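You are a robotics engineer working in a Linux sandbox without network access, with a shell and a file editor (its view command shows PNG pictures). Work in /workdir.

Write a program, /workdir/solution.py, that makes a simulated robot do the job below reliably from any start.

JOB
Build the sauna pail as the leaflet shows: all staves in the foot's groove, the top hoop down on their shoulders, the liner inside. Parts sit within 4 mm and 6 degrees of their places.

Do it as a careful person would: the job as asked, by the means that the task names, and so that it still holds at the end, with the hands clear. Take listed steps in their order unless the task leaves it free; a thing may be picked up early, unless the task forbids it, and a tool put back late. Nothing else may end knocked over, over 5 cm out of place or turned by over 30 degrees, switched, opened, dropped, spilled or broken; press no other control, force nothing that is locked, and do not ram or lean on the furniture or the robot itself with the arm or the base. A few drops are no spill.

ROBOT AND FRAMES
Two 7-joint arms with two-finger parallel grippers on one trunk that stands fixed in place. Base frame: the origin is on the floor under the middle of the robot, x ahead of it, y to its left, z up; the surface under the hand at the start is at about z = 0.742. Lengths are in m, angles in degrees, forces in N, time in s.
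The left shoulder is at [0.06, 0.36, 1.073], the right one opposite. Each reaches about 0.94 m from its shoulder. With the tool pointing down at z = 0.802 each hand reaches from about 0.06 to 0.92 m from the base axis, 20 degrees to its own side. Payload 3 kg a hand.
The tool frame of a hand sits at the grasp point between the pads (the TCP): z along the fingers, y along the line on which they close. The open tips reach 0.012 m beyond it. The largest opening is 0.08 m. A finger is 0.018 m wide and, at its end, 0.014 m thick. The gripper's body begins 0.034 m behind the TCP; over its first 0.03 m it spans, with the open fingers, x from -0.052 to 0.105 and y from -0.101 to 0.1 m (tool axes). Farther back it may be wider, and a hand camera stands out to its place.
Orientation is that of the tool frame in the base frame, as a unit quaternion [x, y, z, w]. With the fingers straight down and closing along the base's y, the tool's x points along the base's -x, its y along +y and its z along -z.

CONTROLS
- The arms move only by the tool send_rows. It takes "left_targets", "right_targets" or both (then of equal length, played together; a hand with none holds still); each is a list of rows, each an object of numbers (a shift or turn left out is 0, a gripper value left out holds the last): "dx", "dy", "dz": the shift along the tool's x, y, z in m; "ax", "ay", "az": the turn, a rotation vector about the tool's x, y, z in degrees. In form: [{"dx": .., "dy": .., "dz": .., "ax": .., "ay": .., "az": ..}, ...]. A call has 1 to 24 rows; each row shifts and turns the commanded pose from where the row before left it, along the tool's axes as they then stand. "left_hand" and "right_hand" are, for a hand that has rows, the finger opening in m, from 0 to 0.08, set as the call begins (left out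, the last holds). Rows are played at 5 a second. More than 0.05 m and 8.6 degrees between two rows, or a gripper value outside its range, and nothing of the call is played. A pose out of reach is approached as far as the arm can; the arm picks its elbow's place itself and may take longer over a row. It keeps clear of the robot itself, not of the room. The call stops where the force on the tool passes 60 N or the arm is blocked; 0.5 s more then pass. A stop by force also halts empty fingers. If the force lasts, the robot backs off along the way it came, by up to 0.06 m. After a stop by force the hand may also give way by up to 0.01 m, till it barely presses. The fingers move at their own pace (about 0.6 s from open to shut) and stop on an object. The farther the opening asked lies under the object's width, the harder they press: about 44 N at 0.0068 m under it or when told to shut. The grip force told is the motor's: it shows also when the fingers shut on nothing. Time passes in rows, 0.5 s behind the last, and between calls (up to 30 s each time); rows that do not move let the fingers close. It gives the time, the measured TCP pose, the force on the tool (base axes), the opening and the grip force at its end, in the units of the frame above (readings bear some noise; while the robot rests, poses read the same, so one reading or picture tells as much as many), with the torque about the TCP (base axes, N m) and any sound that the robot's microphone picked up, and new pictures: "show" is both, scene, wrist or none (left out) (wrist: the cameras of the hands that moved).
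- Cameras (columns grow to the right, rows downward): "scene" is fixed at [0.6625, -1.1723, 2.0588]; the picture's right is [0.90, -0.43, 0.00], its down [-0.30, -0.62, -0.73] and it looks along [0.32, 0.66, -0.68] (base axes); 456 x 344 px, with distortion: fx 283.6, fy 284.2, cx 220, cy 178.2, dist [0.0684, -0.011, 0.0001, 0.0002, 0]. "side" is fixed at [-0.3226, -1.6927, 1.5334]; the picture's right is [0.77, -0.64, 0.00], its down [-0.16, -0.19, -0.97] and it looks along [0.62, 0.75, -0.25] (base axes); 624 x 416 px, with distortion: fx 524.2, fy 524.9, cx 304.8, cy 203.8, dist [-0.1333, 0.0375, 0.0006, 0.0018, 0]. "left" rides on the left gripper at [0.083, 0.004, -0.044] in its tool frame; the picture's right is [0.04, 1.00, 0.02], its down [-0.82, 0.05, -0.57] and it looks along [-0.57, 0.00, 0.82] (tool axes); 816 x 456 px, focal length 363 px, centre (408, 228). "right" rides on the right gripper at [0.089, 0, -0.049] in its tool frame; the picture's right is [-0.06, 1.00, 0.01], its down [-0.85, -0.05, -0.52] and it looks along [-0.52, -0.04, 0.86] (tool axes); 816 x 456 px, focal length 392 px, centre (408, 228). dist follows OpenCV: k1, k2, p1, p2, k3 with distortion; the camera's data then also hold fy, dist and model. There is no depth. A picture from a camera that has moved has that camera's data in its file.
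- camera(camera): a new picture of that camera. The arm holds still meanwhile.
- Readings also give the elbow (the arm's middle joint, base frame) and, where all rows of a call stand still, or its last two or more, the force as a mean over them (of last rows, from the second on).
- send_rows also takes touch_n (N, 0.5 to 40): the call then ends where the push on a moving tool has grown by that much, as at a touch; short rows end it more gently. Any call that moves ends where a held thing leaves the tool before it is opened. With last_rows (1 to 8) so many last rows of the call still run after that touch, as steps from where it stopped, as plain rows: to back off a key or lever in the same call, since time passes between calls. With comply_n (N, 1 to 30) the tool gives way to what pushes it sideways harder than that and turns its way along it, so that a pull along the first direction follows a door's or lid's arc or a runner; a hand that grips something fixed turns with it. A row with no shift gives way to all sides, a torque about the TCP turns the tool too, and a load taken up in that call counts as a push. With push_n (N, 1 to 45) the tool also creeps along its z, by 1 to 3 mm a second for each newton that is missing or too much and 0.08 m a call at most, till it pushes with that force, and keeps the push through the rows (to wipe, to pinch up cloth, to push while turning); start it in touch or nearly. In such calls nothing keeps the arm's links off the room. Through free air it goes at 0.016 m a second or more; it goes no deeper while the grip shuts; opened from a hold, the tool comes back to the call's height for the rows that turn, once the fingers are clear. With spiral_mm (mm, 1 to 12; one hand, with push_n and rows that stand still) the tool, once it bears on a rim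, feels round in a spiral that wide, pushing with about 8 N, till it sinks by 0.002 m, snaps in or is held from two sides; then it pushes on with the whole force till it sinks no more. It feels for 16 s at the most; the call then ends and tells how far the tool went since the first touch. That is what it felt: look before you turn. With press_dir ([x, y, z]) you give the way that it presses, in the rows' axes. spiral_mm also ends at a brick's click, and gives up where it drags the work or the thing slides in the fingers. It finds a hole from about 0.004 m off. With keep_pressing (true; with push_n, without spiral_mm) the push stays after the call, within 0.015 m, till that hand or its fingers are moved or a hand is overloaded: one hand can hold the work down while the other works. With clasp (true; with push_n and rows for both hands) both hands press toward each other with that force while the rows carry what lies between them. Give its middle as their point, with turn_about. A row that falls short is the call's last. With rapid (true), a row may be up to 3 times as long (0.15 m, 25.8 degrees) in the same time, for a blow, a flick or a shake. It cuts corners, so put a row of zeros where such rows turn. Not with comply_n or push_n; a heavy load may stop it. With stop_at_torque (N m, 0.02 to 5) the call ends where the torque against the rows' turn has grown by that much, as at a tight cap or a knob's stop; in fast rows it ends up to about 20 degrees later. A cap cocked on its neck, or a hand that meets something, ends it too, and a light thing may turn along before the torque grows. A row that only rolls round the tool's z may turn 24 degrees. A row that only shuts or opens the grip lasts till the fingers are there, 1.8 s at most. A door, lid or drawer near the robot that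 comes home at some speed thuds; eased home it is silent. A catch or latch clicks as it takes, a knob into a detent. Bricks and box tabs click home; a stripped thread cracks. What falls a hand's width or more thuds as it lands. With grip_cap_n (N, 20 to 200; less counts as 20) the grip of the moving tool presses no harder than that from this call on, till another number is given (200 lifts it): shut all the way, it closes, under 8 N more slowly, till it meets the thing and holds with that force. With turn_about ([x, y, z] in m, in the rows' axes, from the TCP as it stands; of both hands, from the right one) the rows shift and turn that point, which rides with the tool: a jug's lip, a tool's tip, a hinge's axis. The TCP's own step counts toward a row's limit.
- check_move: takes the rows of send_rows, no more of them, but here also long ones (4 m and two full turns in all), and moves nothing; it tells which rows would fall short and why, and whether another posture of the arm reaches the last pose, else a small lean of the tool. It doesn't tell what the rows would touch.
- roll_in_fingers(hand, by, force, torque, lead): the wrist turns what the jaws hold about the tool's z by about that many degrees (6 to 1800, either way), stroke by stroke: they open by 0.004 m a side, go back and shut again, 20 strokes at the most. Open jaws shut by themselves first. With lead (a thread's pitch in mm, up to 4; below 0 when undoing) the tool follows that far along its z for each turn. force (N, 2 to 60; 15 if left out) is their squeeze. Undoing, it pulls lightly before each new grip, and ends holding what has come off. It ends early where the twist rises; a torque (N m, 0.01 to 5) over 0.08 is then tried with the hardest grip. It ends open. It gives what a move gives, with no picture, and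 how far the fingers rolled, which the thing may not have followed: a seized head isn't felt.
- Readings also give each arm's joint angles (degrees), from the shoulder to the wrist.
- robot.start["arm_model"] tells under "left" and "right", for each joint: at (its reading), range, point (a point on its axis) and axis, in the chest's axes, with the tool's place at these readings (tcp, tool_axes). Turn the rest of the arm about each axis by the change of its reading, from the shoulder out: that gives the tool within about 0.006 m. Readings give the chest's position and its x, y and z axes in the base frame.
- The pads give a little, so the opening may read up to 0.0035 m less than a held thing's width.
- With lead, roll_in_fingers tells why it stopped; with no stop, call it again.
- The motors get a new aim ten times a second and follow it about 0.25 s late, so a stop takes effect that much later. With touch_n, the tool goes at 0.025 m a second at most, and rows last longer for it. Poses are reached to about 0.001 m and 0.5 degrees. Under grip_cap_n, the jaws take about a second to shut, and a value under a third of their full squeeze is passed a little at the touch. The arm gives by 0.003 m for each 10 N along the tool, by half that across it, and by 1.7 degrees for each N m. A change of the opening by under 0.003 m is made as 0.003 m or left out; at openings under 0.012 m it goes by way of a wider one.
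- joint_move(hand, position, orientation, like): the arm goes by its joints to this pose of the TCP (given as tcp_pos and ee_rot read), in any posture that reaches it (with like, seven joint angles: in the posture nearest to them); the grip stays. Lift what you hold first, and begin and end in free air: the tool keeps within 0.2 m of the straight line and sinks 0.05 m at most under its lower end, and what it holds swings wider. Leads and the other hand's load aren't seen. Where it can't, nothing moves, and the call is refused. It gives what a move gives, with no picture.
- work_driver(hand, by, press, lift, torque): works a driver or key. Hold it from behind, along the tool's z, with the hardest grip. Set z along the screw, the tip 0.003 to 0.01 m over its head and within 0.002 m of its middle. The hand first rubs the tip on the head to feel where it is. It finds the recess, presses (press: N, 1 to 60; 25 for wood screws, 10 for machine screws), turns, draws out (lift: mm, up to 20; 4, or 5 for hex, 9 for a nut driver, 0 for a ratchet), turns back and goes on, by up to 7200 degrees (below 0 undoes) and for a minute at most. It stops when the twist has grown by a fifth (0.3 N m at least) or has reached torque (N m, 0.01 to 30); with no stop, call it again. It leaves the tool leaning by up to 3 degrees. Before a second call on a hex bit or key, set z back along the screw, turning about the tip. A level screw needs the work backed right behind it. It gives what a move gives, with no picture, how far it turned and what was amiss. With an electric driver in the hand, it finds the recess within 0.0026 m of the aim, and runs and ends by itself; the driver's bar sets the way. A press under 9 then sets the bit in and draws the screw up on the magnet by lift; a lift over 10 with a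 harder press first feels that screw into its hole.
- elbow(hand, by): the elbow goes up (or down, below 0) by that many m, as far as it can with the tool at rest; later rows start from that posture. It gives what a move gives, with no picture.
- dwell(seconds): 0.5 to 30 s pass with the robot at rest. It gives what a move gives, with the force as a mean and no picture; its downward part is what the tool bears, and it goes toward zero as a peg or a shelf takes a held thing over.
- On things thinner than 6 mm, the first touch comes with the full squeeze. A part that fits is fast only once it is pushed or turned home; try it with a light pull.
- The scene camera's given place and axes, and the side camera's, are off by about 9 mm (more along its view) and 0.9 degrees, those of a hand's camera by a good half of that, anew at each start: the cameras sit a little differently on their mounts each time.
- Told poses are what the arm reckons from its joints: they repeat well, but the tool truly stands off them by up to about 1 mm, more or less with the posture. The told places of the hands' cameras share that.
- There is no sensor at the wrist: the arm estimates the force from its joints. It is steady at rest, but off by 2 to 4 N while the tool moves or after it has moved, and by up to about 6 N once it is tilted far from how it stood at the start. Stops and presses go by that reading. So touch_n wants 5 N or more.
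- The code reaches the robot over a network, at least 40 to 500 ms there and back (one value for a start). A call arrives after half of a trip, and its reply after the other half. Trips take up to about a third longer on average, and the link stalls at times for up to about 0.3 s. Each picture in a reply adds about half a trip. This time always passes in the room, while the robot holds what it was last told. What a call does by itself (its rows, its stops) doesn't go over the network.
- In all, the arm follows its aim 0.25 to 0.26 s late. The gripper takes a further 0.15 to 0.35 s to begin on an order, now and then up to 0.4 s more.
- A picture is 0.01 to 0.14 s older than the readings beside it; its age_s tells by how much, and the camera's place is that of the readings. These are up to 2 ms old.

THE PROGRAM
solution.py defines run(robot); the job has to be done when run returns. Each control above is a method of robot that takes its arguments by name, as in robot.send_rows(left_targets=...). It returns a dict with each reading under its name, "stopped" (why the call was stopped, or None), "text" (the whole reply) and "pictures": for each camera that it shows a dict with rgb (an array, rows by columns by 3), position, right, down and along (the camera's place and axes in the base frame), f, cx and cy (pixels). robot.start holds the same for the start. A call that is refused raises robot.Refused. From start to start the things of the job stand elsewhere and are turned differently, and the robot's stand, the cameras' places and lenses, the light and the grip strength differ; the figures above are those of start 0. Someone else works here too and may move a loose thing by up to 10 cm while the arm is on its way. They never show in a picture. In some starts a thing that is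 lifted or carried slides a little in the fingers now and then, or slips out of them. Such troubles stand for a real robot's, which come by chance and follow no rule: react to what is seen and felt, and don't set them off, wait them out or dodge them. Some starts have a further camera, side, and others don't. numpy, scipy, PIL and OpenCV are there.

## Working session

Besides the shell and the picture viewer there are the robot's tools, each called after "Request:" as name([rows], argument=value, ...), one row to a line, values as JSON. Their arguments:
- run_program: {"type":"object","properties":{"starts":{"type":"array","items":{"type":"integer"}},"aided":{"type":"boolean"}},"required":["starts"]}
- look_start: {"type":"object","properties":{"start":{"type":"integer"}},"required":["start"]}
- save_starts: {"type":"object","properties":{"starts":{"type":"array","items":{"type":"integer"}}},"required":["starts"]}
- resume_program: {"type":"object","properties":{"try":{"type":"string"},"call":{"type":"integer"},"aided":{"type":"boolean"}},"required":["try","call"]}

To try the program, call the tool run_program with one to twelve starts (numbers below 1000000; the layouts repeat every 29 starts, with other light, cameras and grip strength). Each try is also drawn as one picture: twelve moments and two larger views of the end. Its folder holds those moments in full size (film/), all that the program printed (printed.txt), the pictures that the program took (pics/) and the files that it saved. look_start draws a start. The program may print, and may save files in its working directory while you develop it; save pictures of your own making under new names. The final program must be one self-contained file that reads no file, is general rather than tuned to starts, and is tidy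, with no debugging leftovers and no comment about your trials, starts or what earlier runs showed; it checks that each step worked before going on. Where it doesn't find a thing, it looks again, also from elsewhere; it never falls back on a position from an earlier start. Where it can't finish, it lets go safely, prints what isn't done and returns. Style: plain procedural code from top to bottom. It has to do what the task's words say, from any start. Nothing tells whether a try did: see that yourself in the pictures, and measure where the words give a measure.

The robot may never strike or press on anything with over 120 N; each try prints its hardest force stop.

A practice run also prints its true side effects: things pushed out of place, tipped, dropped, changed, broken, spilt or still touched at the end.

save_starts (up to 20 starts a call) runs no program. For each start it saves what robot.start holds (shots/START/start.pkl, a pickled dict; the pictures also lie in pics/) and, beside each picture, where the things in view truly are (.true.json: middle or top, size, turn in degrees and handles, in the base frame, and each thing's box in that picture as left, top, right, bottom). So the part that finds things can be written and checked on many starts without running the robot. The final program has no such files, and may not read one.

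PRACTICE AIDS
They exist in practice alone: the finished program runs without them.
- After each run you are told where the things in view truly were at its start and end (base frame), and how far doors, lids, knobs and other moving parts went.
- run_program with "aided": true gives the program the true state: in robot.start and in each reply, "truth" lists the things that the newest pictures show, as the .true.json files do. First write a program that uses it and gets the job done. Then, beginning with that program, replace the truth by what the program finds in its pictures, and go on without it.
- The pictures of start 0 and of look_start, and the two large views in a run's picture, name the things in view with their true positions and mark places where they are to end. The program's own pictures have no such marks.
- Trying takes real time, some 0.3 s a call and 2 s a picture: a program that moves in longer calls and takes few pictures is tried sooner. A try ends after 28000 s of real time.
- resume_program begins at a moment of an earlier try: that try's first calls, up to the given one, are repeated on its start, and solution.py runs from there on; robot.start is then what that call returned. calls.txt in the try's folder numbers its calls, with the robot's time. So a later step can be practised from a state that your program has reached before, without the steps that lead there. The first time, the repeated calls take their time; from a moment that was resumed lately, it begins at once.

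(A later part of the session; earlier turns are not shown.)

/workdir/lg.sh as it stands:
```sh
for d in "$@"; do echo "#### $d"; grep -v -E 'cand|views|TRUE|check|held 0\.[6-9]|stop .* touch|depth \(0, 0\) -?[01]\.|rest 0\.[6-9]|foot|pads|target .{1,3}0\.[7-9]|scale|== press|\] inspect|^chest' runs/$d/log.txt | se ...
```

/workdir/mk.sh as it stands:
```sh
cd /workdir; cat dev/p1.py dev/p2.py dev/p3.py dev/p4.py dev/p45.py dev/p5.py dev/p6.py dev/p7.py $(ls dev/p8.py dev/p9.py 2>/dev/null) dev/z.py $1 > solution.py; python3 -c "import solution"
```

Request:
run_program(starts=[0,3,4,5,6,7,8,11,13,14,15,16], aided=false)

```text
start 0: the program ran to its end; ended at 702 s after 443 calls; force stops 0; side effects: none; picture: runs/017_start0/film.png
truly, at the start (base frame, m): long handle stave middle [0.755, -0.128, 0.839], turned 93.0 degrees; pail stave middle [0.826, -0.418, 0.806], turned -104.0 degrees; pail stave middle [0.761, -0.417, 0.806], turned -113.0 degrees; pail stave middle [0.725, -0.397, 0.806], turned 79.0 degrees; pail stave middle [0.903, -0.147, 0.806], turned -101.0 degrees; pail stave middle [0.716, -0.111, 0.806], turned 79.0 degrees; pail stave middle [0.662, -0.385, 0.806], turned -101.0 degrees; pail stave middle [0.821, -0.123, 0.806], turned 82.0 degrees; copper top hoop middle [0.813, 0.069, 0.762], turned 86.0 degrees; black pail liner middle [0.651, -0.575, 0.804], turned -40.0 degrees; pail foot middle [0.801, -0.27, 0.768], turned -101.0 degrees; pail work board middle [0.783, -0.266, 0.756], turned -101.0 degrees
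truly, at the end (base frame, m): long handle stave middle [0.867, -0.281, 0.843], turned 79.0 degrees; pail stave middle [0.857, -0.231, 0.81], turned 124.0 degrees; pail stave middle [0.737, -0.256, 0.81], turned -100.0 degrees; pail stave middle [0.79, -0.334, 0.81], turned -11.0 degrees; pail stave middle [0.765, -0.214, 0.81], turned -146.0 degrees; pail stave middle [0.839, -0.324, 0.81], turned 34.0 degrees; pail stave middle [0.748, -0.306, 0.81], turned -56.0 degrees; pail stave middle [0.814, -0.203, 0.81], turned 169.0 degrees; copper top hoop middle [0.802, -0.269, 0.85], turned 79.0 degrees; black pail liner middle [0.803, -0.268, 0.831], turned 45.0 degrees; folded blue t-shirt middle [0.589, -0.946, 0.773], turned -100.0 degrees; folded yellow t-shirt middle [0.6, -0.944, 0.752], turned -102.0 degrees
The pail is built.

start 3: the program ran to its end; ended at 834 s after 445 calls; force stops 0; side effects: none; picture: runs/017_start3/film.png
truly, at the start (base frame, m): long handle stave middle [0.809, -0.133, 0.833], turned 82.0 degrees; pail stave middle [0.766, -0.41, 0.8], turned -99.0 degrees; pail stave middle [0.703, -0.4, 0.8], turned -99.0 degrees; pail stave middle [0.623, -0.367, 0.8], turned 85.0 degrees; pail stave middle [0.578, -0.381, 0.8], turned 81.0 degrees; pail stave middle [0.62, -0.104, 0.8], turned 81.0 degrees; pail stave middle [0.683, -0.114, 0.8], turned 81.0 degrees; pail stave middle [0.724, -0.123, 0.8], turned -92.0 degrees; copper top hoop middle [0.805, -0.009, 0.756], turned 146.0 degrees; black pail liner middle [0.525, -0.496, 0.798], turned 131.0 degrees
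truly, at the end (base frame, m): long handle stave middle [0.776, -0.27, 0.837], turned 81.0 degrees; pail stave middle [0.647, -0.25, 0.804], turned -99.0 degrees; pail stave middle [0.659, -0.299, 0.804], turned -54.0 degrees; pail stave middle [0.722, -0.194, 0.804], turned 171.0 degrees; pail stave middle [0.673, -0.207, 0.804], turned -143.0 degrees; pail stave middle [0.702, -0.325, 0.804], turned -9.0 degrees; pail stave middle [0.751, -0.314, 0.804], turned 36.0 degrees; pail stave middle [0.765, -0.22, 0.804], turned 126.0 degrees; copper top hoop middle [0.71, -0.26, 0.843], turned 126.0 degrees; black pail liner middle [0.713, -0.259, 0.825], turned 48.0 degrees; folded blue t-shirt middle [0.526, -0.944, 0.767], turned -98.0 degrees; folded yellow t-shirt middle [0.537, -0.942, 0.745], turned -100.0 degrees; red t-shirt middle [0.76, -0.794, 0.767], its own corners (two of the hem, then the upper outer ends) [[0.681, -0.787, 0.737], [0.754, -0.789, 0.737], [0.794, -0.899, 0.736], [0.718, -0.71, 0.736]], the middle of its top edge [0.84, -0.829, 0.74], 21% lying open
The pail is built.

start 4: the program ran to its end; ended at 702 s after 414 calls; force stops 0; side effects: none; picture: runs/017_start4/film.png
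truly, at the start (base frame, m): long handle stave middle [0.745, -0.025, 0.839], turned -101.0 degrees; pail stave middle [0.782, -0.306, 0.808], turned -99.0 degrees; pail stave middle [0.722, -0.297, 0.808], turned -99.0 degrees; pail stave middle [0.661, -0.288, 0.808], turned 81.0 degrees; pail stave middle [0.579, -0.26, 0.808], turned 81.0 degrees; pail stave middle [0.646, 0.003, 0.808], turned 81.0 degrees; pail stave middle [0.703, -0.023, 0.808], turned 81.0 degrees; pail stave middle [0.823, -0.042, 0.808], turned -99.0 degrees; copper top hoop middle [0.8, 0.149, 0.765], turned -171.0 degrees; black pail liner middle [0.719, -0.418, 0.806], turned -149.0 degrees; pail foot middle [0.731, -0.163, 0.771], turned -99.0 degrees; pail work board middle [0.712, -0.16, 0.76], turned -99.0 degrees
truly, at the end (base frame, m): long handle stave middle [0.795, -0.172, 0.843], turned 81.0 degrees; pail stave middle [0.67, -0.152, 0.812], turned -99.0 degrees; pail stave middle [0.722, -0.225, 0.812], turned -10.0 degrees; pail stave middle [0.784, -0.125, 0.812], turned 126.0 degrees; pail stave middle [0.68, -0.2, 0.812], turned -54.0 degrees; pail stave middle [0.769, -0.214, 0.812], turned 36.0 degrees; pail stave middle [0.743, -0.099, 0.812], turned 171.0 degrees; pail stave middle [0.696, -0.11, 0.812], turned -144.0 degrees; copper top hoop middle [0.733, -0.162, 0.849], turned -99.0 degrees; black pail liner middle [0.732, -0.161, 0.832], turned -1.0 degrees; folded blue t-shirt middle [0.543, -0.847, 0.777], turned -98.0 degrees; folded yellow t-shirt middle [0.554, -0.844, 0.756], turned -100.0 degrees; red t-shirt middle [0.778, -0.697, 0.778], its own corners (two of the hem, then the upper outer ends) [[0.699, -0.69, 0.747], [0.771, -0.692, 0.747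], [0.811, -0.802, 0.747], [0.736, -0.613, 0.747]], the middle of its top edge [0.857, -0.732, 0.751], 21% lying open
The pail is built.

start 5: the program ran to its end; ended at 671 s after 416 calls; force stops 0; side effects: none; picture: runs/017_start5/film.png
truly, at the start (base frame, m): long handle stave middle [0.63, 0.046, 0.84], turned -90.0 degrees; pail stave middle [0.799, -0.257, 0.808], turned -99.0 degrees; pail stave middle [0.83, 0.034, 0.808], turned 78.0 degrees; pail stave middle [0.676, -0.237, 0.808], turned 81.0 degrees; pail stave middle [0.614, -0.226, 0.808], turned 81.0 degrees; pail stave middle [0.72, 0.034, 0.808], turned -99.0 degrees; pail stave middle [0.714, -0.245, 0.808], turned 88.0 degrees; pail stave middle [0.782, 0.024, 0.808], turned 80.0 degrees; copper top hoop middle [0.803, 0.236, 0.765], turned -50.0 degrees; black pail liner middle [0.64, -0.351, 0.806], turned -156.0 degrees; pail foot middle [0.747, -0.109, 0.77], turned -99.0 degrees; pail work board middle [0.729, -0.106, 0.759], turned -99.0 degrees
truly, at the end (base frame, m): long handle stave middle [0.811, -0.12, 0.844], turned 80.0 degrees; pail stave middle [0.736, -0.173, 0.812], turned -9.0 degrees; pail stave middle [0.71, -0.057, 0.812], turned -144.0 degrees; pail stave middle [0.799, -0.071, 0.812], turned 126.0 degrees; pail stave middle [0.784, -0.162, 0.812], turned 36.0 degrees; pail stave middle [0.694, -0.147, 0.812], turned -54.0 degrees; pail stave middle [0.683, -0.098, 0.812], turned -99.0 degrees; pail stave middle [0.758, -0.045, 0.812], turned 170.0 degrees; copper top hoop middle [0.746, -0.108, 0.85], turned -9.0 degrees; black pail liner middle [0.748, -0.111, 0.833], turned -155.0 degrees; folded blue t-shirt middle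 [0.555, -0.792, 0.776], turned -98.0 degrees; folded yellow t-shirt middle [0.566, -0.79, 0.755], turned -101.0 degrees; red t-shirt middle [0.791, -0.644, 0.777], its own corners (two of the hem, then the upper outer ends) [[0.712, -0.636, 0.746], [0.784, -0.639, 0.746], [0.823, -0.749, 0.746], [0.749, -0.559, 0.746]], the middle of its top edge [0.869, -0.68, 0.75], 21% lying open
The pail is built.

start 6: the program ran to its end; ended at 772 s after 417 calls; force stops 0; side effects: none; picture: runs/017_start6/film.png
truly, at the start (base frame, m): long handle stave middle [0.708, 0.122, 0.849], turned -73.0 degrees; pail stave middle [0.821, -0.152, 0.815], turned -95.0 degrees; pail stave middle [0.78, -0.164, 0.815], turned -81.0 degrees; pail stave middle [0.716, -0.174, 0.815], turned 100.0 degrees; pail stave middle [0.635, -0.209, 0.815], turned 114.0 degrees; pail stave middle [0.607, 0.098, 0.815], turned 99.0 degrees; pail stave middle [0.671, 0.109, 0.815], turned 99.0 degrees; pail stave middle [0.8, 0.129, 0.815], turned -81.0 degrees; copper top hoop middle [0.594, 0.253, 0.77], turned 175.0 degrees; black pail liner middle [0.877, -0.338, 0.813], turned 116.0 degrees; pail foot middle [0.745, -0.024, 0.776], turned -81.0 degrees; pail work board middle [0.725, -0.027, 0.764], turned -81.0 degrees
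truly, at the end (base frame, m): long handle stave middle [0.812, -0.014, 0.853], turned 99.0 degrees; pail stave middle [0.786, 0.03, 0.819], turned 144.0 degrees; pail stave middle [0.735, 0.042, 0.819], turned -171.0 degrees; pail stave middle [0.756, -0.092, 0.819], turned 9.0 degrees; pail stave middle [0.678, -0.035, 0.819], turned -81.0 degrees; pail stave middle [0.705, -0.079, 0.819], turned -36.0 degrees; pail stave middle [0.8, -0.064, 0.819], turned 54.0 degrees; pail stave middle [0.691, 0.015, 0.819], turned -126.0 degrees; copper top hoop middle [0.745, -0.025, 0.859], turned 144.0 degrees; black pail liner middle [0.746, -0.025, 0.841], turned 114.0 degrees
The pail is built.

start 7: the program ran to its end; ended at 889 s after 463 calls; force stops 0; side effects: none; picture: runs/017_start7/film.png
truly, at the start (base frame, m): long handle stave middle [0.583, 0.184, 0.838], turned -79.0 degrees; pail stave middle [0.664, 0.186, 0.806], turned 103.0 degrees; pail stave middle [0.784, -0.061, 0.806], turned -77.0 degrees; pail stave middle [0.725, -0.075, 0.806], turned 103.0 degrees; pail stave middle [0.671, -0.111, 0.806], turned 103.0 degrees; pail stave middle [0.818, -0.059, 0.806], turned 95.0 degrees; pail stave middle [0.783, 0.214, 0.806], turned 103.0 degrees; pail stave middle [0.724, 0.2, 0.806], turned -77.0 degrees; copper top hoop middle [0.629, 0.396, 0.764], turned -156.0 degrees; black pail liner middle [0.807, -0.264, 0.805], turned -95.0 degrees; pail foot middle [0.742, 0.067, 0.769], turned -77.0 degrees; pail work board middle [0.724, 0.063, 0.758], turned -77.0 degrees
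truly, at the end (base frame, m): long handle stave middle [0.804, 0.08, 0.842], turned 103.0 degrees; pail stave middle [0.775, 0.121, 0.81], turned 148.0 degrees; pail stave middle [0.727, 0.129, 0.81], turned -167.0 degrees; pail stave middle [0.796, 0.033, 0.81], turned 58.0 degrees; pail stave middle [0.756, 0.005, 0.81], turned 13.0 degrees; pail stave middle [0.688, 0.101, 0.81], turned -122.0 degrees; pail stave middle [0.68, 0.053, 0.81], turned -77.0 degrees; pail stave middle [0.709, 0.013, 0.81], turned -32.0 degrees; copper top hoop middle [0.741, 0.066, 0.847], turned -77.0 degrees; black pail liner middle [0.743, 0.069, 0.83], turned 56.0 degrees
The pail is built.

start 8: the program ran to its end; ended at 723 s after 400 calls; force stops 0; side effects: none; picture: runs/017_start8/film.png
truly, at the start (base frame, m): long handle stave middle [0.654, -0.075, 0.842], turned 82.0 degrees; pail stave middle [0.836, -0.1, 0.81], turned -98.0 degrees; pail stave middle [0.779, -0.382, 0.81], turned -90.0 degrees; pail stave middle [0.739, -0.357, 0.81], turned 82.0 degrees; pail stave middle [0.603, -0.324, 0.81], turned 76.0 degrees; pail stave middle [0.678, -0.349, 0.81], turned -98.0 degrees; pail stave middle [0.715, -0.083, 0.81], turned 82.0 degrees; pail stave middle [0.775, -0.092, 0.81], turned -98.0 degrees; copper top hoop middle [0.765, 0.072, 0.768], turned 37.0 degrees; black pail liner middle [0.738, -0.511, 0.809], turned -113.0 degrees; folded blue t-shirt middle [0.571, -0.91, 0.78], turned -97.0 degrees; folded yellow t-shirt middle [0.582, -0.908, 0.758], turned -99.0 degrees
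truly, at the end (base frame, m): long handle stave middle [0.807, -0.231, 0.846], turned 82.0 degrees; pail stave middle [0.707, -0.172, 0.814], turned -143.0 degrees; pail stave middle [0.695, -0.261, 0.814], turned -53.0 degrees; pail stave middle [0.754, -0.159, 0.814], turned 172.0 degrees; pail stave middle [0.784, -0.273, 0.814], turned 38.0 degrees; pail stave middle [0.736, -0.285, 0.814], turned -8.0 degrees; pail stave middle [0.796, -0.183, 0.814], turned 128.0 degrees; pail stave middle [0.683, -0.214, 0.814], turned -98.0 degrees; copper top hoop middle [0.744, -0.222, 0.851], turned 38.0 degrees; black pail liner middle [0.745, -0.22, 0.834], turned 159.0 degrees; folded blue t-shirt middle [0.571, -0.91, 0.78], turned -97.0 degrees; folded yellow t-shirt middle [0.582, -0.908, 0.758], turned -99.0 degrees; red t-shirt middle [0.802, -0.756, 0.78], its own corners (two of the hem, then the upper outer ends) [[0.723, -0.75, 0.75], [0.796, -0.751, 0.75], [0.838, -0.861, 0.749], [0.759, -0.673, 0.749]], the middle of its top edge [0.882, -0.79, 0.753], 21% lying open
The pail is built.

start 11: the program ran to its end; ended at 662 s after 405 calls; force stops 0; side effects: none; picture: runs/017_start11/film.png
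truly, at the start (base frame, m): long handle stave middle [0.626, 0.094, 0.843], turned 101.0 degrees; pail stave middle [0.845, -0.195, 0.81], turned -91.0 degrees; pail stave middle [0.779, -0.201, 0.81], turned -90.0 degrees; pail stave middle [0.713, -0.194, 0.81], turned 89.0 degrees; pail stave middle [0.647, -0.193, 0.81], turned 89.0 degrees; pail stave middle [0.83, 0.074, 0.81], turned -89.0 degrees; pail stave middle [0.717, 0.095, 0.81], turned 89.0 degrees; pail stave middle [0.783, 0.094, 0.81], turned -91.0 degrees; copper top hoop middle [0.728, 0.292, 0.764], turned -119.0 degrees; black pail liner middle [0.781, -0.369, 0.808], turned 11.0 degrees; folded blue t-shirt middle [0.679, -0.753, 0.774], turned -89.0 degrees; folded yellow t-shirt middle [0.689, -0.749, 0.753], turned -92.0 degrees; pail foot middle [0.768, -0.05, 0.77], turned -91.0 degrees; pail work board middle [0.748, -0.05, 0.758], turned -91.0 degrees
truly, at the end (base frame, m): long handle stave middle [0.837, -0.05, 0.847], turned 89.0 degrees; pail stave middle [0.768, 0.019, 0.814], turned 179.0 degrees; pail stave middle [0.72, -0.098, 0.814], turned -46.0 degrees; pail stave middle [0.816, -0.099, 0.814], turned 45.0 degrees; pail stave middle [0.768, -0.119, 0.814], turned 0.0 degrees; pail stave middle [0.72, -0.001, 0.814], turned -136.0 degrees; pail stave middle [0.817, -0.001, 0.814], turned 134.0 degrees; pail stave middle [0.699, -0.049, 0.814], turned -91.0 degrees; copper top hoop middle [0.767, -0.05, 0.853], turned -1.0 degrees; black pail liner middle [0.771, -0.047, 0.836], turned 100.0 degrees
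The pail is built.

start 13: the program ran to its end; ended at 690 s after 419 calls; force stops 0; side effects: none; picture: runs/017_start13/film.png
truly, at the start (base frame, m): long handle stave middle [0.716, -0.004, 0.84], turned 87.0 degrees; pail stave middle [0.84, -0.01, 0.808], turned 87.0 degrees; pail stave middle [0.765, -0.278, 0.808], turned -93.0 degrees; pail stave middle [0.68, -0.264, 0.808], turned 78.0 degrees; pail stave middle [0.618, -0.27, 0.808], turned 106.0 degrees; pail stave middle [0.655, -0.001, 0.808], turned 87.0 degrees; pail stave middle [0.827, -0.281, 0.808], turned 87.0 degrees; pail stave middle [0.778, -0.007, 0.808], turned -93.0 degrees; copper top hoop middle [0.855, 0.19, 0.762], turned -68.0 degrees; black pail liner middle [0.738, -0.443, 0.806], turned -73.0 degrees; pail foot middle [0.759, -0.142, 0.771], turned -93.0 degrees; pail work board middle [0.741, -0.141, 0.76], turned -93.0 degrees
truly, at the end (base frame, m): long handle stave middle [0.825, -0.144, 0.844], turned 87.0 degrees; pail stave middle [0.718, -0.094, 0.812], turned -138.0 degrees; pail stave middle [0.697, -0.139, 0.812], turned -93.0 degrees; pail stave middle [0.714, -0.186, 0.812], turned -48.0 degrees; pail stave middle [0.808, -0.098, 0.812], turned 132.0 degrees; pail stave middle [0.758, -0.206, 0.812], turned -3.0 degrees; pail stave middle [0.804, -0.189, 0.812], turned 42.0 degrees; pail stave middle [0.764, -0.077, 0.812], turned 177.0 degrees; copper top hoop middle [0.762, -0.142, 0.849], turned -48.0 degrees; black pail liner middle [0.762, -0.14, 0.833], turned -12.0 degrees; folded blue t-shirt middle [0.647, -0.842, 0.777], turned -91.0 degrees; folded yellow t-shirt middle [0.657, -0.838, 0.756], turned -94.0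 degrees
The pail is built.

start 14: the program ran to its end; ended at 711 s after 425 calls; force stops 0; side effects: none; picture: runs/017_start14/film.png
truly, at the start (base frame, m): long handle stave middle [0.74, -0.366, 0.843], turned 77.0 degrees; pail stave middle [0.651, -0.361, 0.81], turned 90.0 degrees; pail stave middle [0.783, -0.083, 0.81], turned -94.0 degrees; pail stave middle [0.614, -0.336, 0.81], turned 77.0 degrees; pail stave middle [0.533, -0.307, 0.81], turned 74.0 degrees; pail stave middle [0.617, -0.044, 0.81], turned 77.0 degrees; pail stave middle [0.68, -0.059, 0.81], turned 77.0 degrees; pail stave middle [0.743, -0.074, 0.81], turned -103.0 degrees; copper top hoop middle [0.786, 0.064, 0.764], turned -76.0 degrees; black pail liner middle [0.658, -0.526, 0.808], turned 46.0 degrees; pail foot middle [0.698, -0.21, 0.77], turned -103.0 degrees; pail work board middle [0.679, -0.205, 0.759], turned -103.0 degrees
truly, at the end (base frame, m): long handle stave middle [0.763, -0.225, 0.847], turned 76.0 degrees; pail stave middle [0.633, -0.193, 0.814], turned -104.0 degrees; pail stave middle [0.663, -0.151, 0.814], turned -149.0 degrees; pail stave middle [0.714, -0.144, 0.813], turned 166.0 degrees; pail stave middle [0.641, -0.245, 0.814], turned -58.0 degrees; pail stave middle [0.683, -0.275, 0.813], turned -13.0 degrees; pail stave middle [0.734, -0.266, 0.813], turned 32.0 degrees; pail stave middle [0.756, -0.174, 0.813], turned 122.0 degrees; copper top hoop middle [0.7, -0.209, 0.853], turned -103.0 degrees; black pail liner middle [0.701, -0.208, 0.835], turned -46.0 degrees; folded blue t-shirt middle [0.457, -0.877, 0.775], turned -102.0 degrees; folded yellow t-shirt middle [0.468, -0.875, 0.754], turned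 -105.0 degrees; red t-shirt middle [0.702, -0.746, 0.776], its own corners (two of the hem, then the upper outer ends) [[0.624, -0.732, 0.745], [0.696, -0.74, 0.745], [0.727, -0.853, 0.745], [0.667, -0.659, 0.745]], the middle of its top edge [0.778, -0.787, 0.749], 21% lying open
The pail is built.

start 15: the program ran to its end; ended at 620 s after 404 calls; force stops 0; side effects: none; picture: runs/017_start15/film.png
truly, at the start (base frame, m): long handle stave middle [0.714, -0.421, 0.849], turned -103.0 degrees; pail stave middle [0.843, -0.156, 0.816], turned 77.0 degrees; pail stave middle [0.652, -0.111, 0.816], turned 77.0 degrees; pail stave middle [0.651, -0.406, 0.816], turned 77.0 degrees; pail stave middle [0.609, -0.383, 0.816], turned -107.0 degrees; pail stave middle [0.778, -0.435, 0.816], turned 77.0 degrees; pail stave middle [0.716, -0.126, 0.816], turned 77.0 degrees; pail stave middle [0.78, -0.141, 0.816], turned -103.0 degrees; copper top hoop middle [0.866, 0.011, 0.77], turned 136.0 degrees; black pail liner middle [0.585, -0.615, 0.814], turned -112.0 degrees; pail foot middle [0.735, -0.278, 0.776], turned -103.0 degrees; pail work board middle [0.715, -0.273, 0.764], turned -103.0 degrees
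truly, at the end (base frame, m): long handle stave middle [0.801, -0.292, 0.853], turned 77.0 degrees; pail stave middle [0.699, -0.22, 0.82], turned -148.0 degrees; pail stave middle [0.678, -0.314, 0.82], turned -58.0 degrees; pail stave middle [0.772, -0.335, 0.82], turned 32.0 degrees; pail stave middle [0.793, -0.241, 0.82], turned 122.0 degrees; pail stave middle [0.751, -0.211, 0.82], turned 167.0 degrees; pail stave middle [0.72, -0.344, 0.82], turned -13.0 degrees; pail stave middle [0.669, -0.262, 0.82], turned -103.0 degrees; copper top hoop middle [0.736, -0.278, 0.859], turned 122.0 degrees; black pail liner middle [0.736, -0.276, 0.842], turned 126.0 degrees; folded blue t-shirt middle [0.497, -0.946, 0.781], turned -102.0 degrees; folded yellow t-shirt middle [0.507, -0.944, 0.759], turned -105.0 degrees; red t-shirt middle [0.741, -0.814, 0.781], its own corners (two of the hem, then the upper outer ends) [[0.663, -0.801, 0.751], [0.735, -0.808, 0.751], [0.767, -0.921, 0.75], [0.705, -0.727, 0.75]], the middle of its top edge [0.818, -0.855, 0.754], 21% lying open
The pail is built.

start 16: the program ran to its end; ended at 849 s after 465 calls; force stops 0; side effects: none; picture: runs/017_start16/film.png
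truly, at the start (base frame, m): long handle stave middle [0.704, 0.149, 0.84], turned -81.0 degrees; pail stave middle [0.873, -0.112, 0.807], turned -81.0 degrees; pail stave middle [0.81, -0.121, 0.807], turned -81.0 degrees; pail stave middle [0.719, -0.13, 0.807], turned 111.0 degrees; pail stave middle [0.682, -0.14, 0.807], turned 99.0 degrees; pail stave middle [0.64, 0.14, 0.807], turned -82.0 degrees; pail stave middle [0.831, 0.168, 0.807], turned 99.0 degrees; pail stave middle [0.742, 0.172, 0.807], turned -68.0 degrees; copper top hoop middle [0.602, 0.293, 0.762], turned -104.0 degrees; black pail liner middle [0.924, -0.201, 0.805], turned -100.0 degrees; pail foot middle [0.776, 0.017, 0.768], turned -81.0 degrees; pail work board middle [0.757, 0.014, 0.756], turned -81.0 degrees
truly, at the end (base frame, m): long handle stave middle [0.843, 0.027, 0.844], turned 99.0 degrees; pail stave middle [0.722, 0.057, 0.811], turned -126.0 degrees; pail stave middle [0.766, 0.084, 0.811], turned -171.0 degrees; pail stave middle [0.831, -0.022, 0.811], turned 54.0 degrees; pail stave middle [0.787, -0.049, 0.811], turned 9.0 degrees; pail stave middle [0.736, -0.037, 0.811], turned -36.0 degrees; pail stave middle [0.816, 0.072, 0.811], turned 144.0 degrees; pail stave middle [0.71, 0.007, 0.811], turned -81.0 degrees; copper top hoop middle [0.777, 0.018, 0.85], turned -36.0 degrees; black pail liner middle [0.775, 0.018, 0.832], turned -8.0 degrees
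The pail is built.
```

```bash
cd /workdir && for s in 0 3 4 5 6 7 8 11 13 14 15 16; do echo "## $s"; awk '/===== liner/{f=1} f' runs/017_start$s/log.txt | grep -E "=====|held|depth|misfit|inspect \('(liner|hoop)|press" | sed -E 's/  +/ /g; s/\[ /[/g' | cut -c1-170; done
```

```text
## 0
[372] ===== liner None right w 4 cost 1.7 [328. -90. 1.] [0.71 -0.58 0.85 -99.98 0. 0.3 ] [0.79 -0.33 0.88 169.22 -0.01 0.04]
[386] held 0.63 [2.4 0.26 -4.27 -3.02 0.38 0.31] [0.53 45.5 ] [0.66 78. ]
[391] held 0.5 [-0.15 -0.35 1.05 -0.05 0.13 -0.18] [0.64 45.5 ] [0.3 44. ]
[396] held 0.62 [-0.03 -0.05 1.16 0.09 -0.13 -0.01] [0.63 45.5 ] [0.59 83. ]
[399] depth (0, 0) 2.2
[405] misfit [341.2 -26.9 -26.7 0.2]
[405] ===== liner None right w 4 cost 1.7 [329. -90. 1.] [0.59 -0.57 0.85 -100. 0.21 0.01] [0.79 -0.33 0.88 -10.93 -0.01 0.04]
[418] held 0.67 [-0.28 -0.76 -3.34 1.94 -0.08 0.01] [0.54 43. ] [0.71 78. ]
[423] held 0.69 [-1.11 -0.09 1.37 0.15 0.77 0.19] [0.71 43. ] [0.63 86.5 ]
[427] depth (0, 0) 1.7
[433] misfit [1.4 -0.1 0.3 0.4]
[433] ===== inspect
[442] inspect ('hoop', None) [0.84 315. ] [0.3 1.2 2.3 0.8]
[442] inspect ('liner', None) [0.82 203.5 ] [1.4 -0.1 0.3 0.4]
[442] ===== end
## 3
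[374] ===== liner None right w 4 cost 1.8 [262. -149. -3.] [0.58 -0.51 0.84 77.93 -0.13 -0.35] [0.7 -0.32 0.87 -8.59 -0.03 0.01]
[387] held 0.62 [1.77 -0.85 -5.88 2.5 1.09 -0.25] [0.52 43. ] [0.64 50. ]
[391] held 0.75 [0.06 0.24 1.32 -0.07 -0.34 -0.07] [0.75 43. ] [0. 0.]
[396] held 0.57 [0.79 -0. 1.36 -0.14 -1.05 -0.2 ] [0.51 38.5 ] [0.57 85.5 ]
[399] depth (0, 0) 2.8
[405] misfit [300.5 -26.3 -25.7 0.6]
[405] ===== liner None right w 4 cost 1.8 [261. -147. -4.] [0.58 -0.51 0.85 -102.27 -0.62 -0.04] [0.7 -0.32 0.87 171.33 -0.03 0.01]
[419] held 0.54 [-2.72 0.36 -1.84 -2.53 1.09 -0.28] [0.5 53. ] [0.52 52. ]
[424] held 0.62 [-0.05 0.02 1.75 -0.06 0.1 -0.05] [0.54 50.5 ] [0.63 82. ]
[428] depth (0, 0) 2.8
[434] misfit [1.6 -0.5 0.1 0.5]
[434] ===== inspect
[444] inspect ('hoop', None) [0.72 321.5 ] [2.1 -0.1 0.5 0.5]
[444] inspect ('liner', None) [0.71 197. ] [1.5 -0.7 -0.3 0.4]
[444] ===== end
## 4
[375] ===== liner None right w 4 cost 1.3 [254. 29. 2.] [0.69 -0.37 0.85 37.89 0.07 -0.28] [0.74 -0.22 0.88 186.14 -0.01 0.04]
[388] held 0.66 [1.15 0.27 -1.99 -2.05 0.58 0.22] [0.56 59. ] [0.74 33. ]
[393] held 0.63 [0.01 0.03 0.48 -0.08 -0.22 0.08] [0.55 51. ] [0.64 88.5 ]
[397] depth (0, 0) 1.3
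[403] misfit [0.1 -1.4 -1.4 0.1]
[403] ===== inspect
[413] inspect ('hoop', None) [0.77 335. ] [0.7 0. 0.3 0.2]
[413] inspect ('liner', None) [0.68 202. ] [0.6 -1.4 -1.2 0.2]
[413] ===== end
## 5
[378] ===== liner None right w 4 cost 1.8 [255. -66. 0.] [0.65 -0.29 0.85 -9. 0.01 0.15] [0.76 -0.05 0.88 -9.49 -0.01 0.03]
[391] held 0.81 [-0.93 0.42 -1.51 -2.29 0.72 -0.17] [0.75 44. ] [0.8 70. ]
[396] held 0.8 [0.21 0.16 -0.29 -0.13 -0.1 -0.01] [0.69 44. ] [0.81 75.5 ]
[400] depth (0, 0) 1.9
[406] misfit [1.4 -0.1 0.3 0.4]
[406] ===== inspect
[415] inspect ('hoop', None) [0.81 322.5 ] [2. 0. 0.1 0.1]
[415] inspect ('liner', None) [0.81 203.5 ] [1.5 -0.2 0.2 0.5]
[415] ===== end
## 6
[378] ===== liner None right w 4 cost 1.8 [330. 82. -1.] [0.82 -0.35 0.86 98.38 0.05 -0.07] [0.69 -0.03 0.89 98.94 0. 0.01]
[392] held 0.81 [2.27 0.59 0.18 -1.79 -0.44 0.31] [0.75 39. ] [0.79 50. ]
[397] held 0.72 [0.19 0.1 -0.3 -0.22 -0.05 0.02] [0.7 39. ] [0.68 75. ]
[401] depth (0, 0) -0.1
[407] misfit [1.9 0.9 1.1 0.2]
[407] ===== inspect
[416] inspect ('hoop', None) [0.88 310. ] [0.9 1. 1.6 0.5]
[416] inspect ('liner', None) [0.86 195.5 ] [1. 0.7 0.9 0.2]
[416] ===== end
## 7
[422] ===== liner None right w 4 cost 1.9 [336. -12. -0.] [0.79 -0.21 0.85 192.88 0.05 0.11] [0.73 0.02 0.88 -16.94 -0. 0.02]
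[437] held 0.83 [1.1 -0.67 0.26 1.64 -0.19 -0.16] [0.83 52.5 ] [0.75 43. ]
[442] held 0.74 [-0.17 0.12 -1.18 0.37 0.43 0.07] [0.67 50.5 ] [0.73 87.5 ]
[446] depth (0, 0) 0.9
[452] misfit [1.3 0. 0.5 0.5]
[452] ===== inspect
[462] inspect ('hoop', None) [0.86 330. ] [1. 0.3 1. 0.6]
[462] inspect ('liner', None) [0.85 204.5 ] [1.8 0.3 0.7 0.4]
[462] ===== end
## 8
[360] ===== liner None right w 4 cost 1.8 [286. 32. -0.] [0.79 -0.52 0.86 -98.36 -0.15 -0.05] [0.74 -0.28 0.88 172.2 -0.02 0.03]
[374] held 0.65 [-1.96 0.39 -2.53 -2.31 0.85 -0.41] [0.57 42.5 ] [0.66 48. ]
[379] held 0.67 [0.1 -0.05 1.21 -0.13 -0.38 0.03] [0.6 38.5] [0.67 88.5 ]
[383] depth (0, 0) 0.4
[389] misfit [2.1 -0.1 0. 0.2]
[389] ===== inspect
[399] inspect ('hoop', None) [0.79 320.5 ] [1.6 0.2 0.9 0.6]
[399] inspect ('liner', None) [0.79 198. ] [2.4 -0.2 0. 0.2]
[399] ===== end
## 11
[367] ===== liner None right w 4 cost 1.6 [321. 17. 2.] [0.78 -0.31 0.86 1.25 -0.18 -0.11] [0.71 -0.05 0.88 89.04 0.03 -0.02]
[380] held 0.75 [-1.37 0.44 -2.49 -2.44 0.74 -0.29] [0.68 42. ] [0.74 31. ]
[385] held 0.71 [0.18 -0.05 -0.19 -0.11 -0.08 -0.08] [0.61 42. ] [0.73 53. ]
[389] depth (0, 0) 1.8
[395] misfit [2.6 -0.4 -0.1 0.2]
[395] ===== inspect
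[404] inspect ('hoop', None) [0.85 331. ] [1. -0.2 -0.1 0.2]
[404] inspect ('liner', None) [0.79 195.5 ] [3. -0.5 -0.3 0.2]
[404] ===== end
## 13
[362] ===== liner None right w 4 cost 1.7 [302. -7. -2.] [0.74 -0.39 0.85 174.72 -0.47 0.25] [0.73 -0.19 0.88 -32.76 -0.02 0.02]
[370] misfit [302.5 -26.5 -26. 0.5]
[370] ===== search
[380] ===== liner None right w 4 cost 1.7 [257. 38. -3.] [0.73 -0.39 0.85 83.89 0. -0.02] [0.73 -0.19 0.88 147.29 -0.02 0.03]
[393] held 0.78 [0.66 0.11 -2.28 -2.08 0.91 0.11] [0.7 50.5] [0.79 62. ]
[398] held 0.7 [0.48 0.17 1.34 0.08 -0.67 0.04] [0.63 49. ] [0.7 82.5]
[402] depth (0, 0) 0.6
[408] misfit [1.8 -0.7 -0.4 0.3]
[408] ===== inspect
[418] inspect ('hoop', None) [0.67 349. ] [0.7 0.5 1.6 0.8]
[418] inspect ('liner', None) [0.72 202. ] [1.4 -0.8 -0.7 0.1]
[418] ===== end
## 14
[370] ===== liner None right w 4 cost 1.3 [316. 35. -1.] [0.72 -0.54 0.86 -104.03 -0.08 -0.16] [0.68 -0.27 0.88 166.44 -0.01 0.01]
[378] misfit [317.8 -27.8 -27.6 0.2]
[378] ===== search
[387] ===== liner None right w 4 cost 1.3 [250. 14. -1.] [0.71 -0.47 0.86 75.64 0.29 -0.14] [0.68 -0.27 0.88 -13.44 -0.01 0.01]
[400] held 0.75 [-3.09 -0.44 -0.86 2.3 0.83 0.5 ] [0.69 43.5 ] [0.74 28. ]
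[405] held 0.68 [-0.1 -0.09 -0.11 0.05 0.1 -0.02] [0.66 43.5 ] [0.65 66. ]
[409] depth (0, 0) 0.5
[415] misfit [2.7 -0.5 -0.4 0.1]
[415] ===== inspect
[424] inspect ('hoop', None) [0.79 328.5 ] [2.1 -0. 0.4 0.3]
[424] inspect ('liner', None) [0.8 197.5] [3. -0.6 -0.4 0.2]
[424] ===== end
## 15
[364] ===== liner None right w 4 cost 1.7 [363. -71. 2.] [0.63 -0.58 0.86 -55.93 -0.14 0.24] [0.74 -0.34 0.89 181.9 -0.01 0.02]
[378] held 0.73 [-0.27 0.56 -2.81 -2.14 0.1 0.01] [0.55 43.5 ] [0.83 43. ]
[383] held 0.72 [0.07 0.11 0.94 -0.11 -0.11 0.03] [0.54 37. ] [0.76 80. ]
[387] depth (0, 0) 1.9
[393] misfit [1.1 -0.2 0.4 0.6]
[393] ===== inspect
[403] inspect ('hoop', None) [0.73 310. ] [0.5 0.1 0.7 0.4]
[403] inspect ('liner', None) [0.75 200.5 ] [1.3 -0.3 -0.1 0.2]
[403] ===== end
## 16
[414] ===== liner None right w 4 cost 1.9 [294. -23. -0.] [0.74 -0.29 0.86 98.42 -7.96 -1.03] [0.79 -0.04 0.88 188.55 1.16 -7.89]
[427] held 0.73 [-1.07 0.37 -2.07 -2.51 0.88 -0.37] [0.65 44.5 ] [0.74 56. ]
[432] held 0.75 [0.18 0.46 2.17 0.25 -0.43 -0.08] [0.82 45. ] [0.66 78. ]
[436] depth (0, 0) 0.5
[442] misfit [3.2 0.5 0.8 0.3]
[442] ===== inspect
[452] inspect ('hoop', None) [0.82 325.5 ] [1.2 1.2 1.6 0.4]
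[452] inspect ('liner', None) [0.77 181. ] [3.7 0.5 1. 0.5]
[452] ===== press
[459] press right 15 [-3.1 2.51 0.73] [58.71 0.02 144.01] [188.61 1.17 -7.89] end [0.58 -0.26 1.14] [0.3, -0.4, 10.5]
[464] misfit [2.2 0.3 0.6 0.3]
[464] ===== end
```

```bash
cd /workdir && for s in 0 3 4 5 6 7 8 11 13 14 15 16; do echo "## $s"; grep -E "FAILED|LOST|SEARCHED|DRAG|PUT DOWN|SHORT|REFUSED|HANDOVER|ound|UNWIND| stop +\[|cost [0-9.]+ stop" runs/017_start$s/log.txt | sed -E 's/  +/ /g; s/\[ /[/g' | cut -c1-130; done
```

```text
## 0
[229] ===== stave 5 right w 57 cost 8.7 stop [-139. 76. 0.] [0.9 -0.15 0.85 169.06 -4.74 -24.55] [0.69 -0.18 0.85 79.05 -24.56 4.7
[386] FAILED True
[386] PUT DOWN [328.02 -89.93 -0.58 -0.26 -0.03 0.98]
## 3
[276] FAILED False
[282] LOST hoop [-258.12 39.41 152.83 -13.73 1.34 20.53]
[291] SEARCHED [-258.12 39.41] {'stave': 0, 'hoop': 0, 'liner': 0} []
[301] FAILED False
[307] LOST hoop [-261.04 53.69 151.18 -0.64 0.61 18.99]
[316] SEARCHED [-261.04 53.69] {'stave': 0, 'hoop': 0, 'liner': 0} []
[387] FAILED True
[387] PUT DOWN [261.66 -148.87 -1.44 0.37 -0.03 -3.42]
## 4
[229] ===== stave 5 right w 55 cost 7.0 stop [-134. 73. -0.] [0.82 -0.04 0.85 -9.08 -3.11 -19.79] [0.62 -0.09 0.85 80.98 19.74 -3.
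## 5
[233] ===== stave 5 left w 56 cost 7.0 stop [-155. 58. 177.] [0.83 0.03 0.85 -12. -4.17 -19.61] [0.64 -0.03 0.85 -99.37 -19.74 3.2
## 6
## 7
[159] FAILED False
[202] LOST stave [-131.66 -48.5 29.42 0.1 0.19 179.25]
[202] FAILED False
[214] SEARCHED [-131.66 -48.5 ] {'stave': 0, 'hoop': 0, 'liner': 0} []
[241] ===== stave 6 right w 54 cost 6.3 stop [133. 12. 0.] [0.78 -0.06 0.85 13.1 1.87 -7.84] [0.61 0.09 0.85 103.09 7.79 1.83]
[298] ===== stave 5 right w 54 cost 6.7 stop [139. 45. 172.] [0.82 -0.06 0.85 185.31 1.45 -14.97] [0.61 0.1 0.85 103.09 -14.61 -3.
[300] SHORT right [2.27 4.95 1.86 -0.07 -0.35 0.39] [14.1, 49.6, 13.2, 61.8, -17.2, 56.0, -155.3] [0.03 49.04 54.85]
## 8
[239] ===== stave 5 right w 55 cost 6.6 stop [-134. 73. 0.] [0.83 -0.1 0.85 -7.85 -2.04 -14.87] [0.63 -0.15 0.85 82.12 14.84 -2.02
## 11
[231] ===== stave 5 left w 8 cost 8.3 stop [-125. 61. 1.] [0.83 0.08 0.86 -89.4 -24.96 -0.37] [0.63 -0.11 0.86 -0.82 -0.33 -25.01]
## 13
[228] ===== stave 5 right w 55 cost 8.2 stop [-136. 74. -180.] [0.84 -0.01 0.85 177.27 -1.2 -25.01] [0.64 -0.08 0.85 87.22 -24.99 
[368] LOST liner [302.43 -6.95 -0.26 -0.19 -0.46 -2.5 ]
[368] FAILED False
[380] SEARCHED [302.43 -6.95] {'stave': 0, 'hoop': 0, 'liner': 0} []
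## 14
[276] FAILED False
[280] LOST hoop [-284.01 24.04 210.57 -6.67 2.8 26.43]
[290] SEARCHED [-284.01 24.04] {'stave': 0, 'hoop': 0, 'liner': 0} []
[376] LOST liner [316.1 35.1 -0.37 0.19 -0.03 -0.56]
[376] FAILED False
[387] SEARCHED [316.1 35.1] {'stave': 0, 'hoop': 0, 'liner': 0} []
## 15
[298] LOST liner [363.73 -69.27 -0.09 -0.07 -0.21 2.21]
[307] SEARCHED [363.73 -69.27] {'stave': 0, 'hoop': 0, 'liner': 0} []
## 16
[231] ===== stave 5 right w 4 cost 4.1 stop [237. 114. 0.] [0.89 -0.25 0.86 143.55 -11.72 -16.12] [0.76 -0.32 0.86 143.51 -11.92 -
[258] ===== stave 5 right w 58 cost 7.5 stop [142. 77. -0.] [0.87 -0.11 0.85 8.26 2.87 -19.83] [0.64 0.05 0.85 98.5 19.75 2.97]
[404] LOST liner [293.04 -21.46 -1.01 -0.1 -0.04 -0.12]
[414] SEARCHED [293.04 -21.46] {'stave': 0, 'hoop': 0, 'liner': 0} []
```

```bash
cd /workdir && for s in 3 14; do echo "## $s"; awk '/===== hoop/{f=1} f' runs/017_start$s/log.txt | grep -v -E "views|cand" | head -24 | sed -E 's/  +/ /g; s/\[ /[/g' | cut -c1-260; done; cat sv.py; cat rs.py
```

```text
## 3
[266] ===== hoop None right w 2 cost 0.0 [-262. 54. 20.] [0.73 -0.02 0.77 100.95 -0.12 -0.03] [0.64 -0.25 0.85 81.46 -0.03 0.01]
[269] check ho 0.78/192/0.1
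[272] check ho 0.71/154/0.1
[272] target [0.76 346. ]
[276] stop r 518.8 stopped in row 5 (right hand): the held thing left the tool; the commanded pose is now the measured one [1.7, -1.2, 0.5] 0.0 
[276] FAILED False
[282] rest 0.3 [0.22 169.5 ] [0.4 116. ]
[282] LOST hoop [-258.12 39.41 152.83 -13.73 1.34 20.53]
[282] misfit [261.4 65.3 84.1 24.6]
[282] ===== search
[291] check li 0.58/8/0.1
[291] rest 0.29 [0.24 162.5 ] [0.33 83.5 ] [0.3 141.5]
[291] SEARCHED [-258.12 39.41] {'stave': 0, 'hoop': 0, 'liner': 0} []
[291] ===== hoop None right w 2 cost 0.0 [-261. 54. 19.] [0.76 -0.07 0.77 -34.46 -0.35 0.17] [0.65 -0.3 0.85 -53.72 -0.03 0.01]
[294] check ho 0.71/194/0.1
[297] check ho 0.80/94/0.1
[297] target [0.75 288.5 ]
[301] stop r 566.1 stopped in row 5 (right hand): the held thing left the tool; the commanded pose is now the measured one [1.8, -1.5, -0.3] 0.0 
[301] FAILED False
[307] rest 0.27 [0.24 132.5 ] [0.28 179.5 ]
[307] LOST hoop [-261.04 53.69 151.18 -0.64 0.61 18.99]
[307] misfit [266.7 63.9 65.1 19.1]
[307] ===== search
[316] check li 0.10/9/0.0
## 14
[266] ===== hoop None right w 2 cost 0.0 [-285. 22. 28.] [0.72 0.04 0.78 104.42 -0.07 0.02] [0.63 -0.19 0.86 76.41 -0.01 0.01]
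[269] check ho 0.83/182/0.0
[272] check ho 0.80/90/0.0
[272] target [0.84 272. ]
[276] stop r 462.2 stopped in row 7 (right hand): the held thing left the tool; the commanded pose is now the measured one [-0.6, -2.4, 1.1] 0.0 
[276] FAILED False
[280] rest 0.35 [0.21 39. ] [0.43 56. ]
[280] LOST hoop [-284.01 24.04 210.57 -6.67 2.8 26.43]
[280] misfit [284.6 122.1 131.8 27.5]
[280] ===== search
[290] check
[290] rest 0.34 [0.27 18.5 ] [0.31 28.5 ] [0.31 29. ]
[290] SEARCHED [-284.01 24.04] {'stave': 0, 'hoop': 0, 'liner': 0} []
[290] ===== hoop None right w 2 cost 0.3 [-285. 21. 28.] [0.75 -0. 0.78 -30.59 -0.22 -0.12] [0.64 -0.25 0.86 -58.54 -0.01 0.01]
[294] check ho 0.85/154/0.1
[297] check ho 0.79/98/0.0
[297] target [0.84 252. ]
[304] held 0.71 [-0.3 -0.48 -0.16 0.58 -0.01 0.05] [0.64 41. ] [0.71 102.5 ]
[309] held 0.74 [-0.09 0.06 0.38 0.18 0.33 0.06] [0.71 39. ] [0.73 150. ]
[311] stop r 525.6 stopped in row 8 (right hand): touch l [0.9, -1.7, 0.4] 0.0023 
[311] depth (0, 0) 16.8
[317] rest 0.62 [0.52 148.5 ] [0.69 147.5 ]
[317] misfit [1. 15.1 17.8 2. ]
[317] ===== press
# python3 sv.py RUN a b [scale]: calls a..b and their pictures
from rp import *
R=Run(sys.argv[1]); z=float(sys.argv[2]); ims=[]
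for rng in sys.argv[3:]:
  a,b=(list(map(int,rng.split('-')))*2)[:2]
  for i in range(a,min(b+1,len(R.rec))):
    n,k,r=R.rec[i]
    if n=='camera':
        im=cv2.resize(R.rgb(i)[...,::-1],(int(816*z),int(456*z)),interpolation=cv2.INTER_AREA); cv2.putText(im,f"{i}{k['camera'][0]}",(4,18),0,.6,(0,255,255),2); ims.append(im)
    elif n!='dwell':
        h=k.get('hand') or ('left' if 'left_targets' in k else 'right')
        print(i,n[:5],h[0],[(len(y) if isinstance(y,list) else round(y,3) if isinstance(y,float) else y) for x,y in k.items()],r[h+'_tcp_pos'],r[h+'_gripper_width'],r[h+'_grip_force'],r[h+'_wrist_force'],(r['stopped'] or '')[:50])
if ims: grid(ims,min(len(ims),2 if z>.55 else 3))
# python3 rs.py RUN CALL [extra.py]: builds solution.py that resumes with the marked state at that call
from rp import *
import base64,zlib
R=Run(sys.argv[1]); n=int(sys.argv[2]); j=[j for m,j in R.states if m==n][-1]
open('/tmp/resume.py','w').write('RESUME=%r\n'%base64.b85encode(zlib.compress(pickle.dumps(j)))+(open(sys.argv[3]).read() if sys.argv[3:] else ''))
os.system('sh mk.sh /tmp/resume.py')
```

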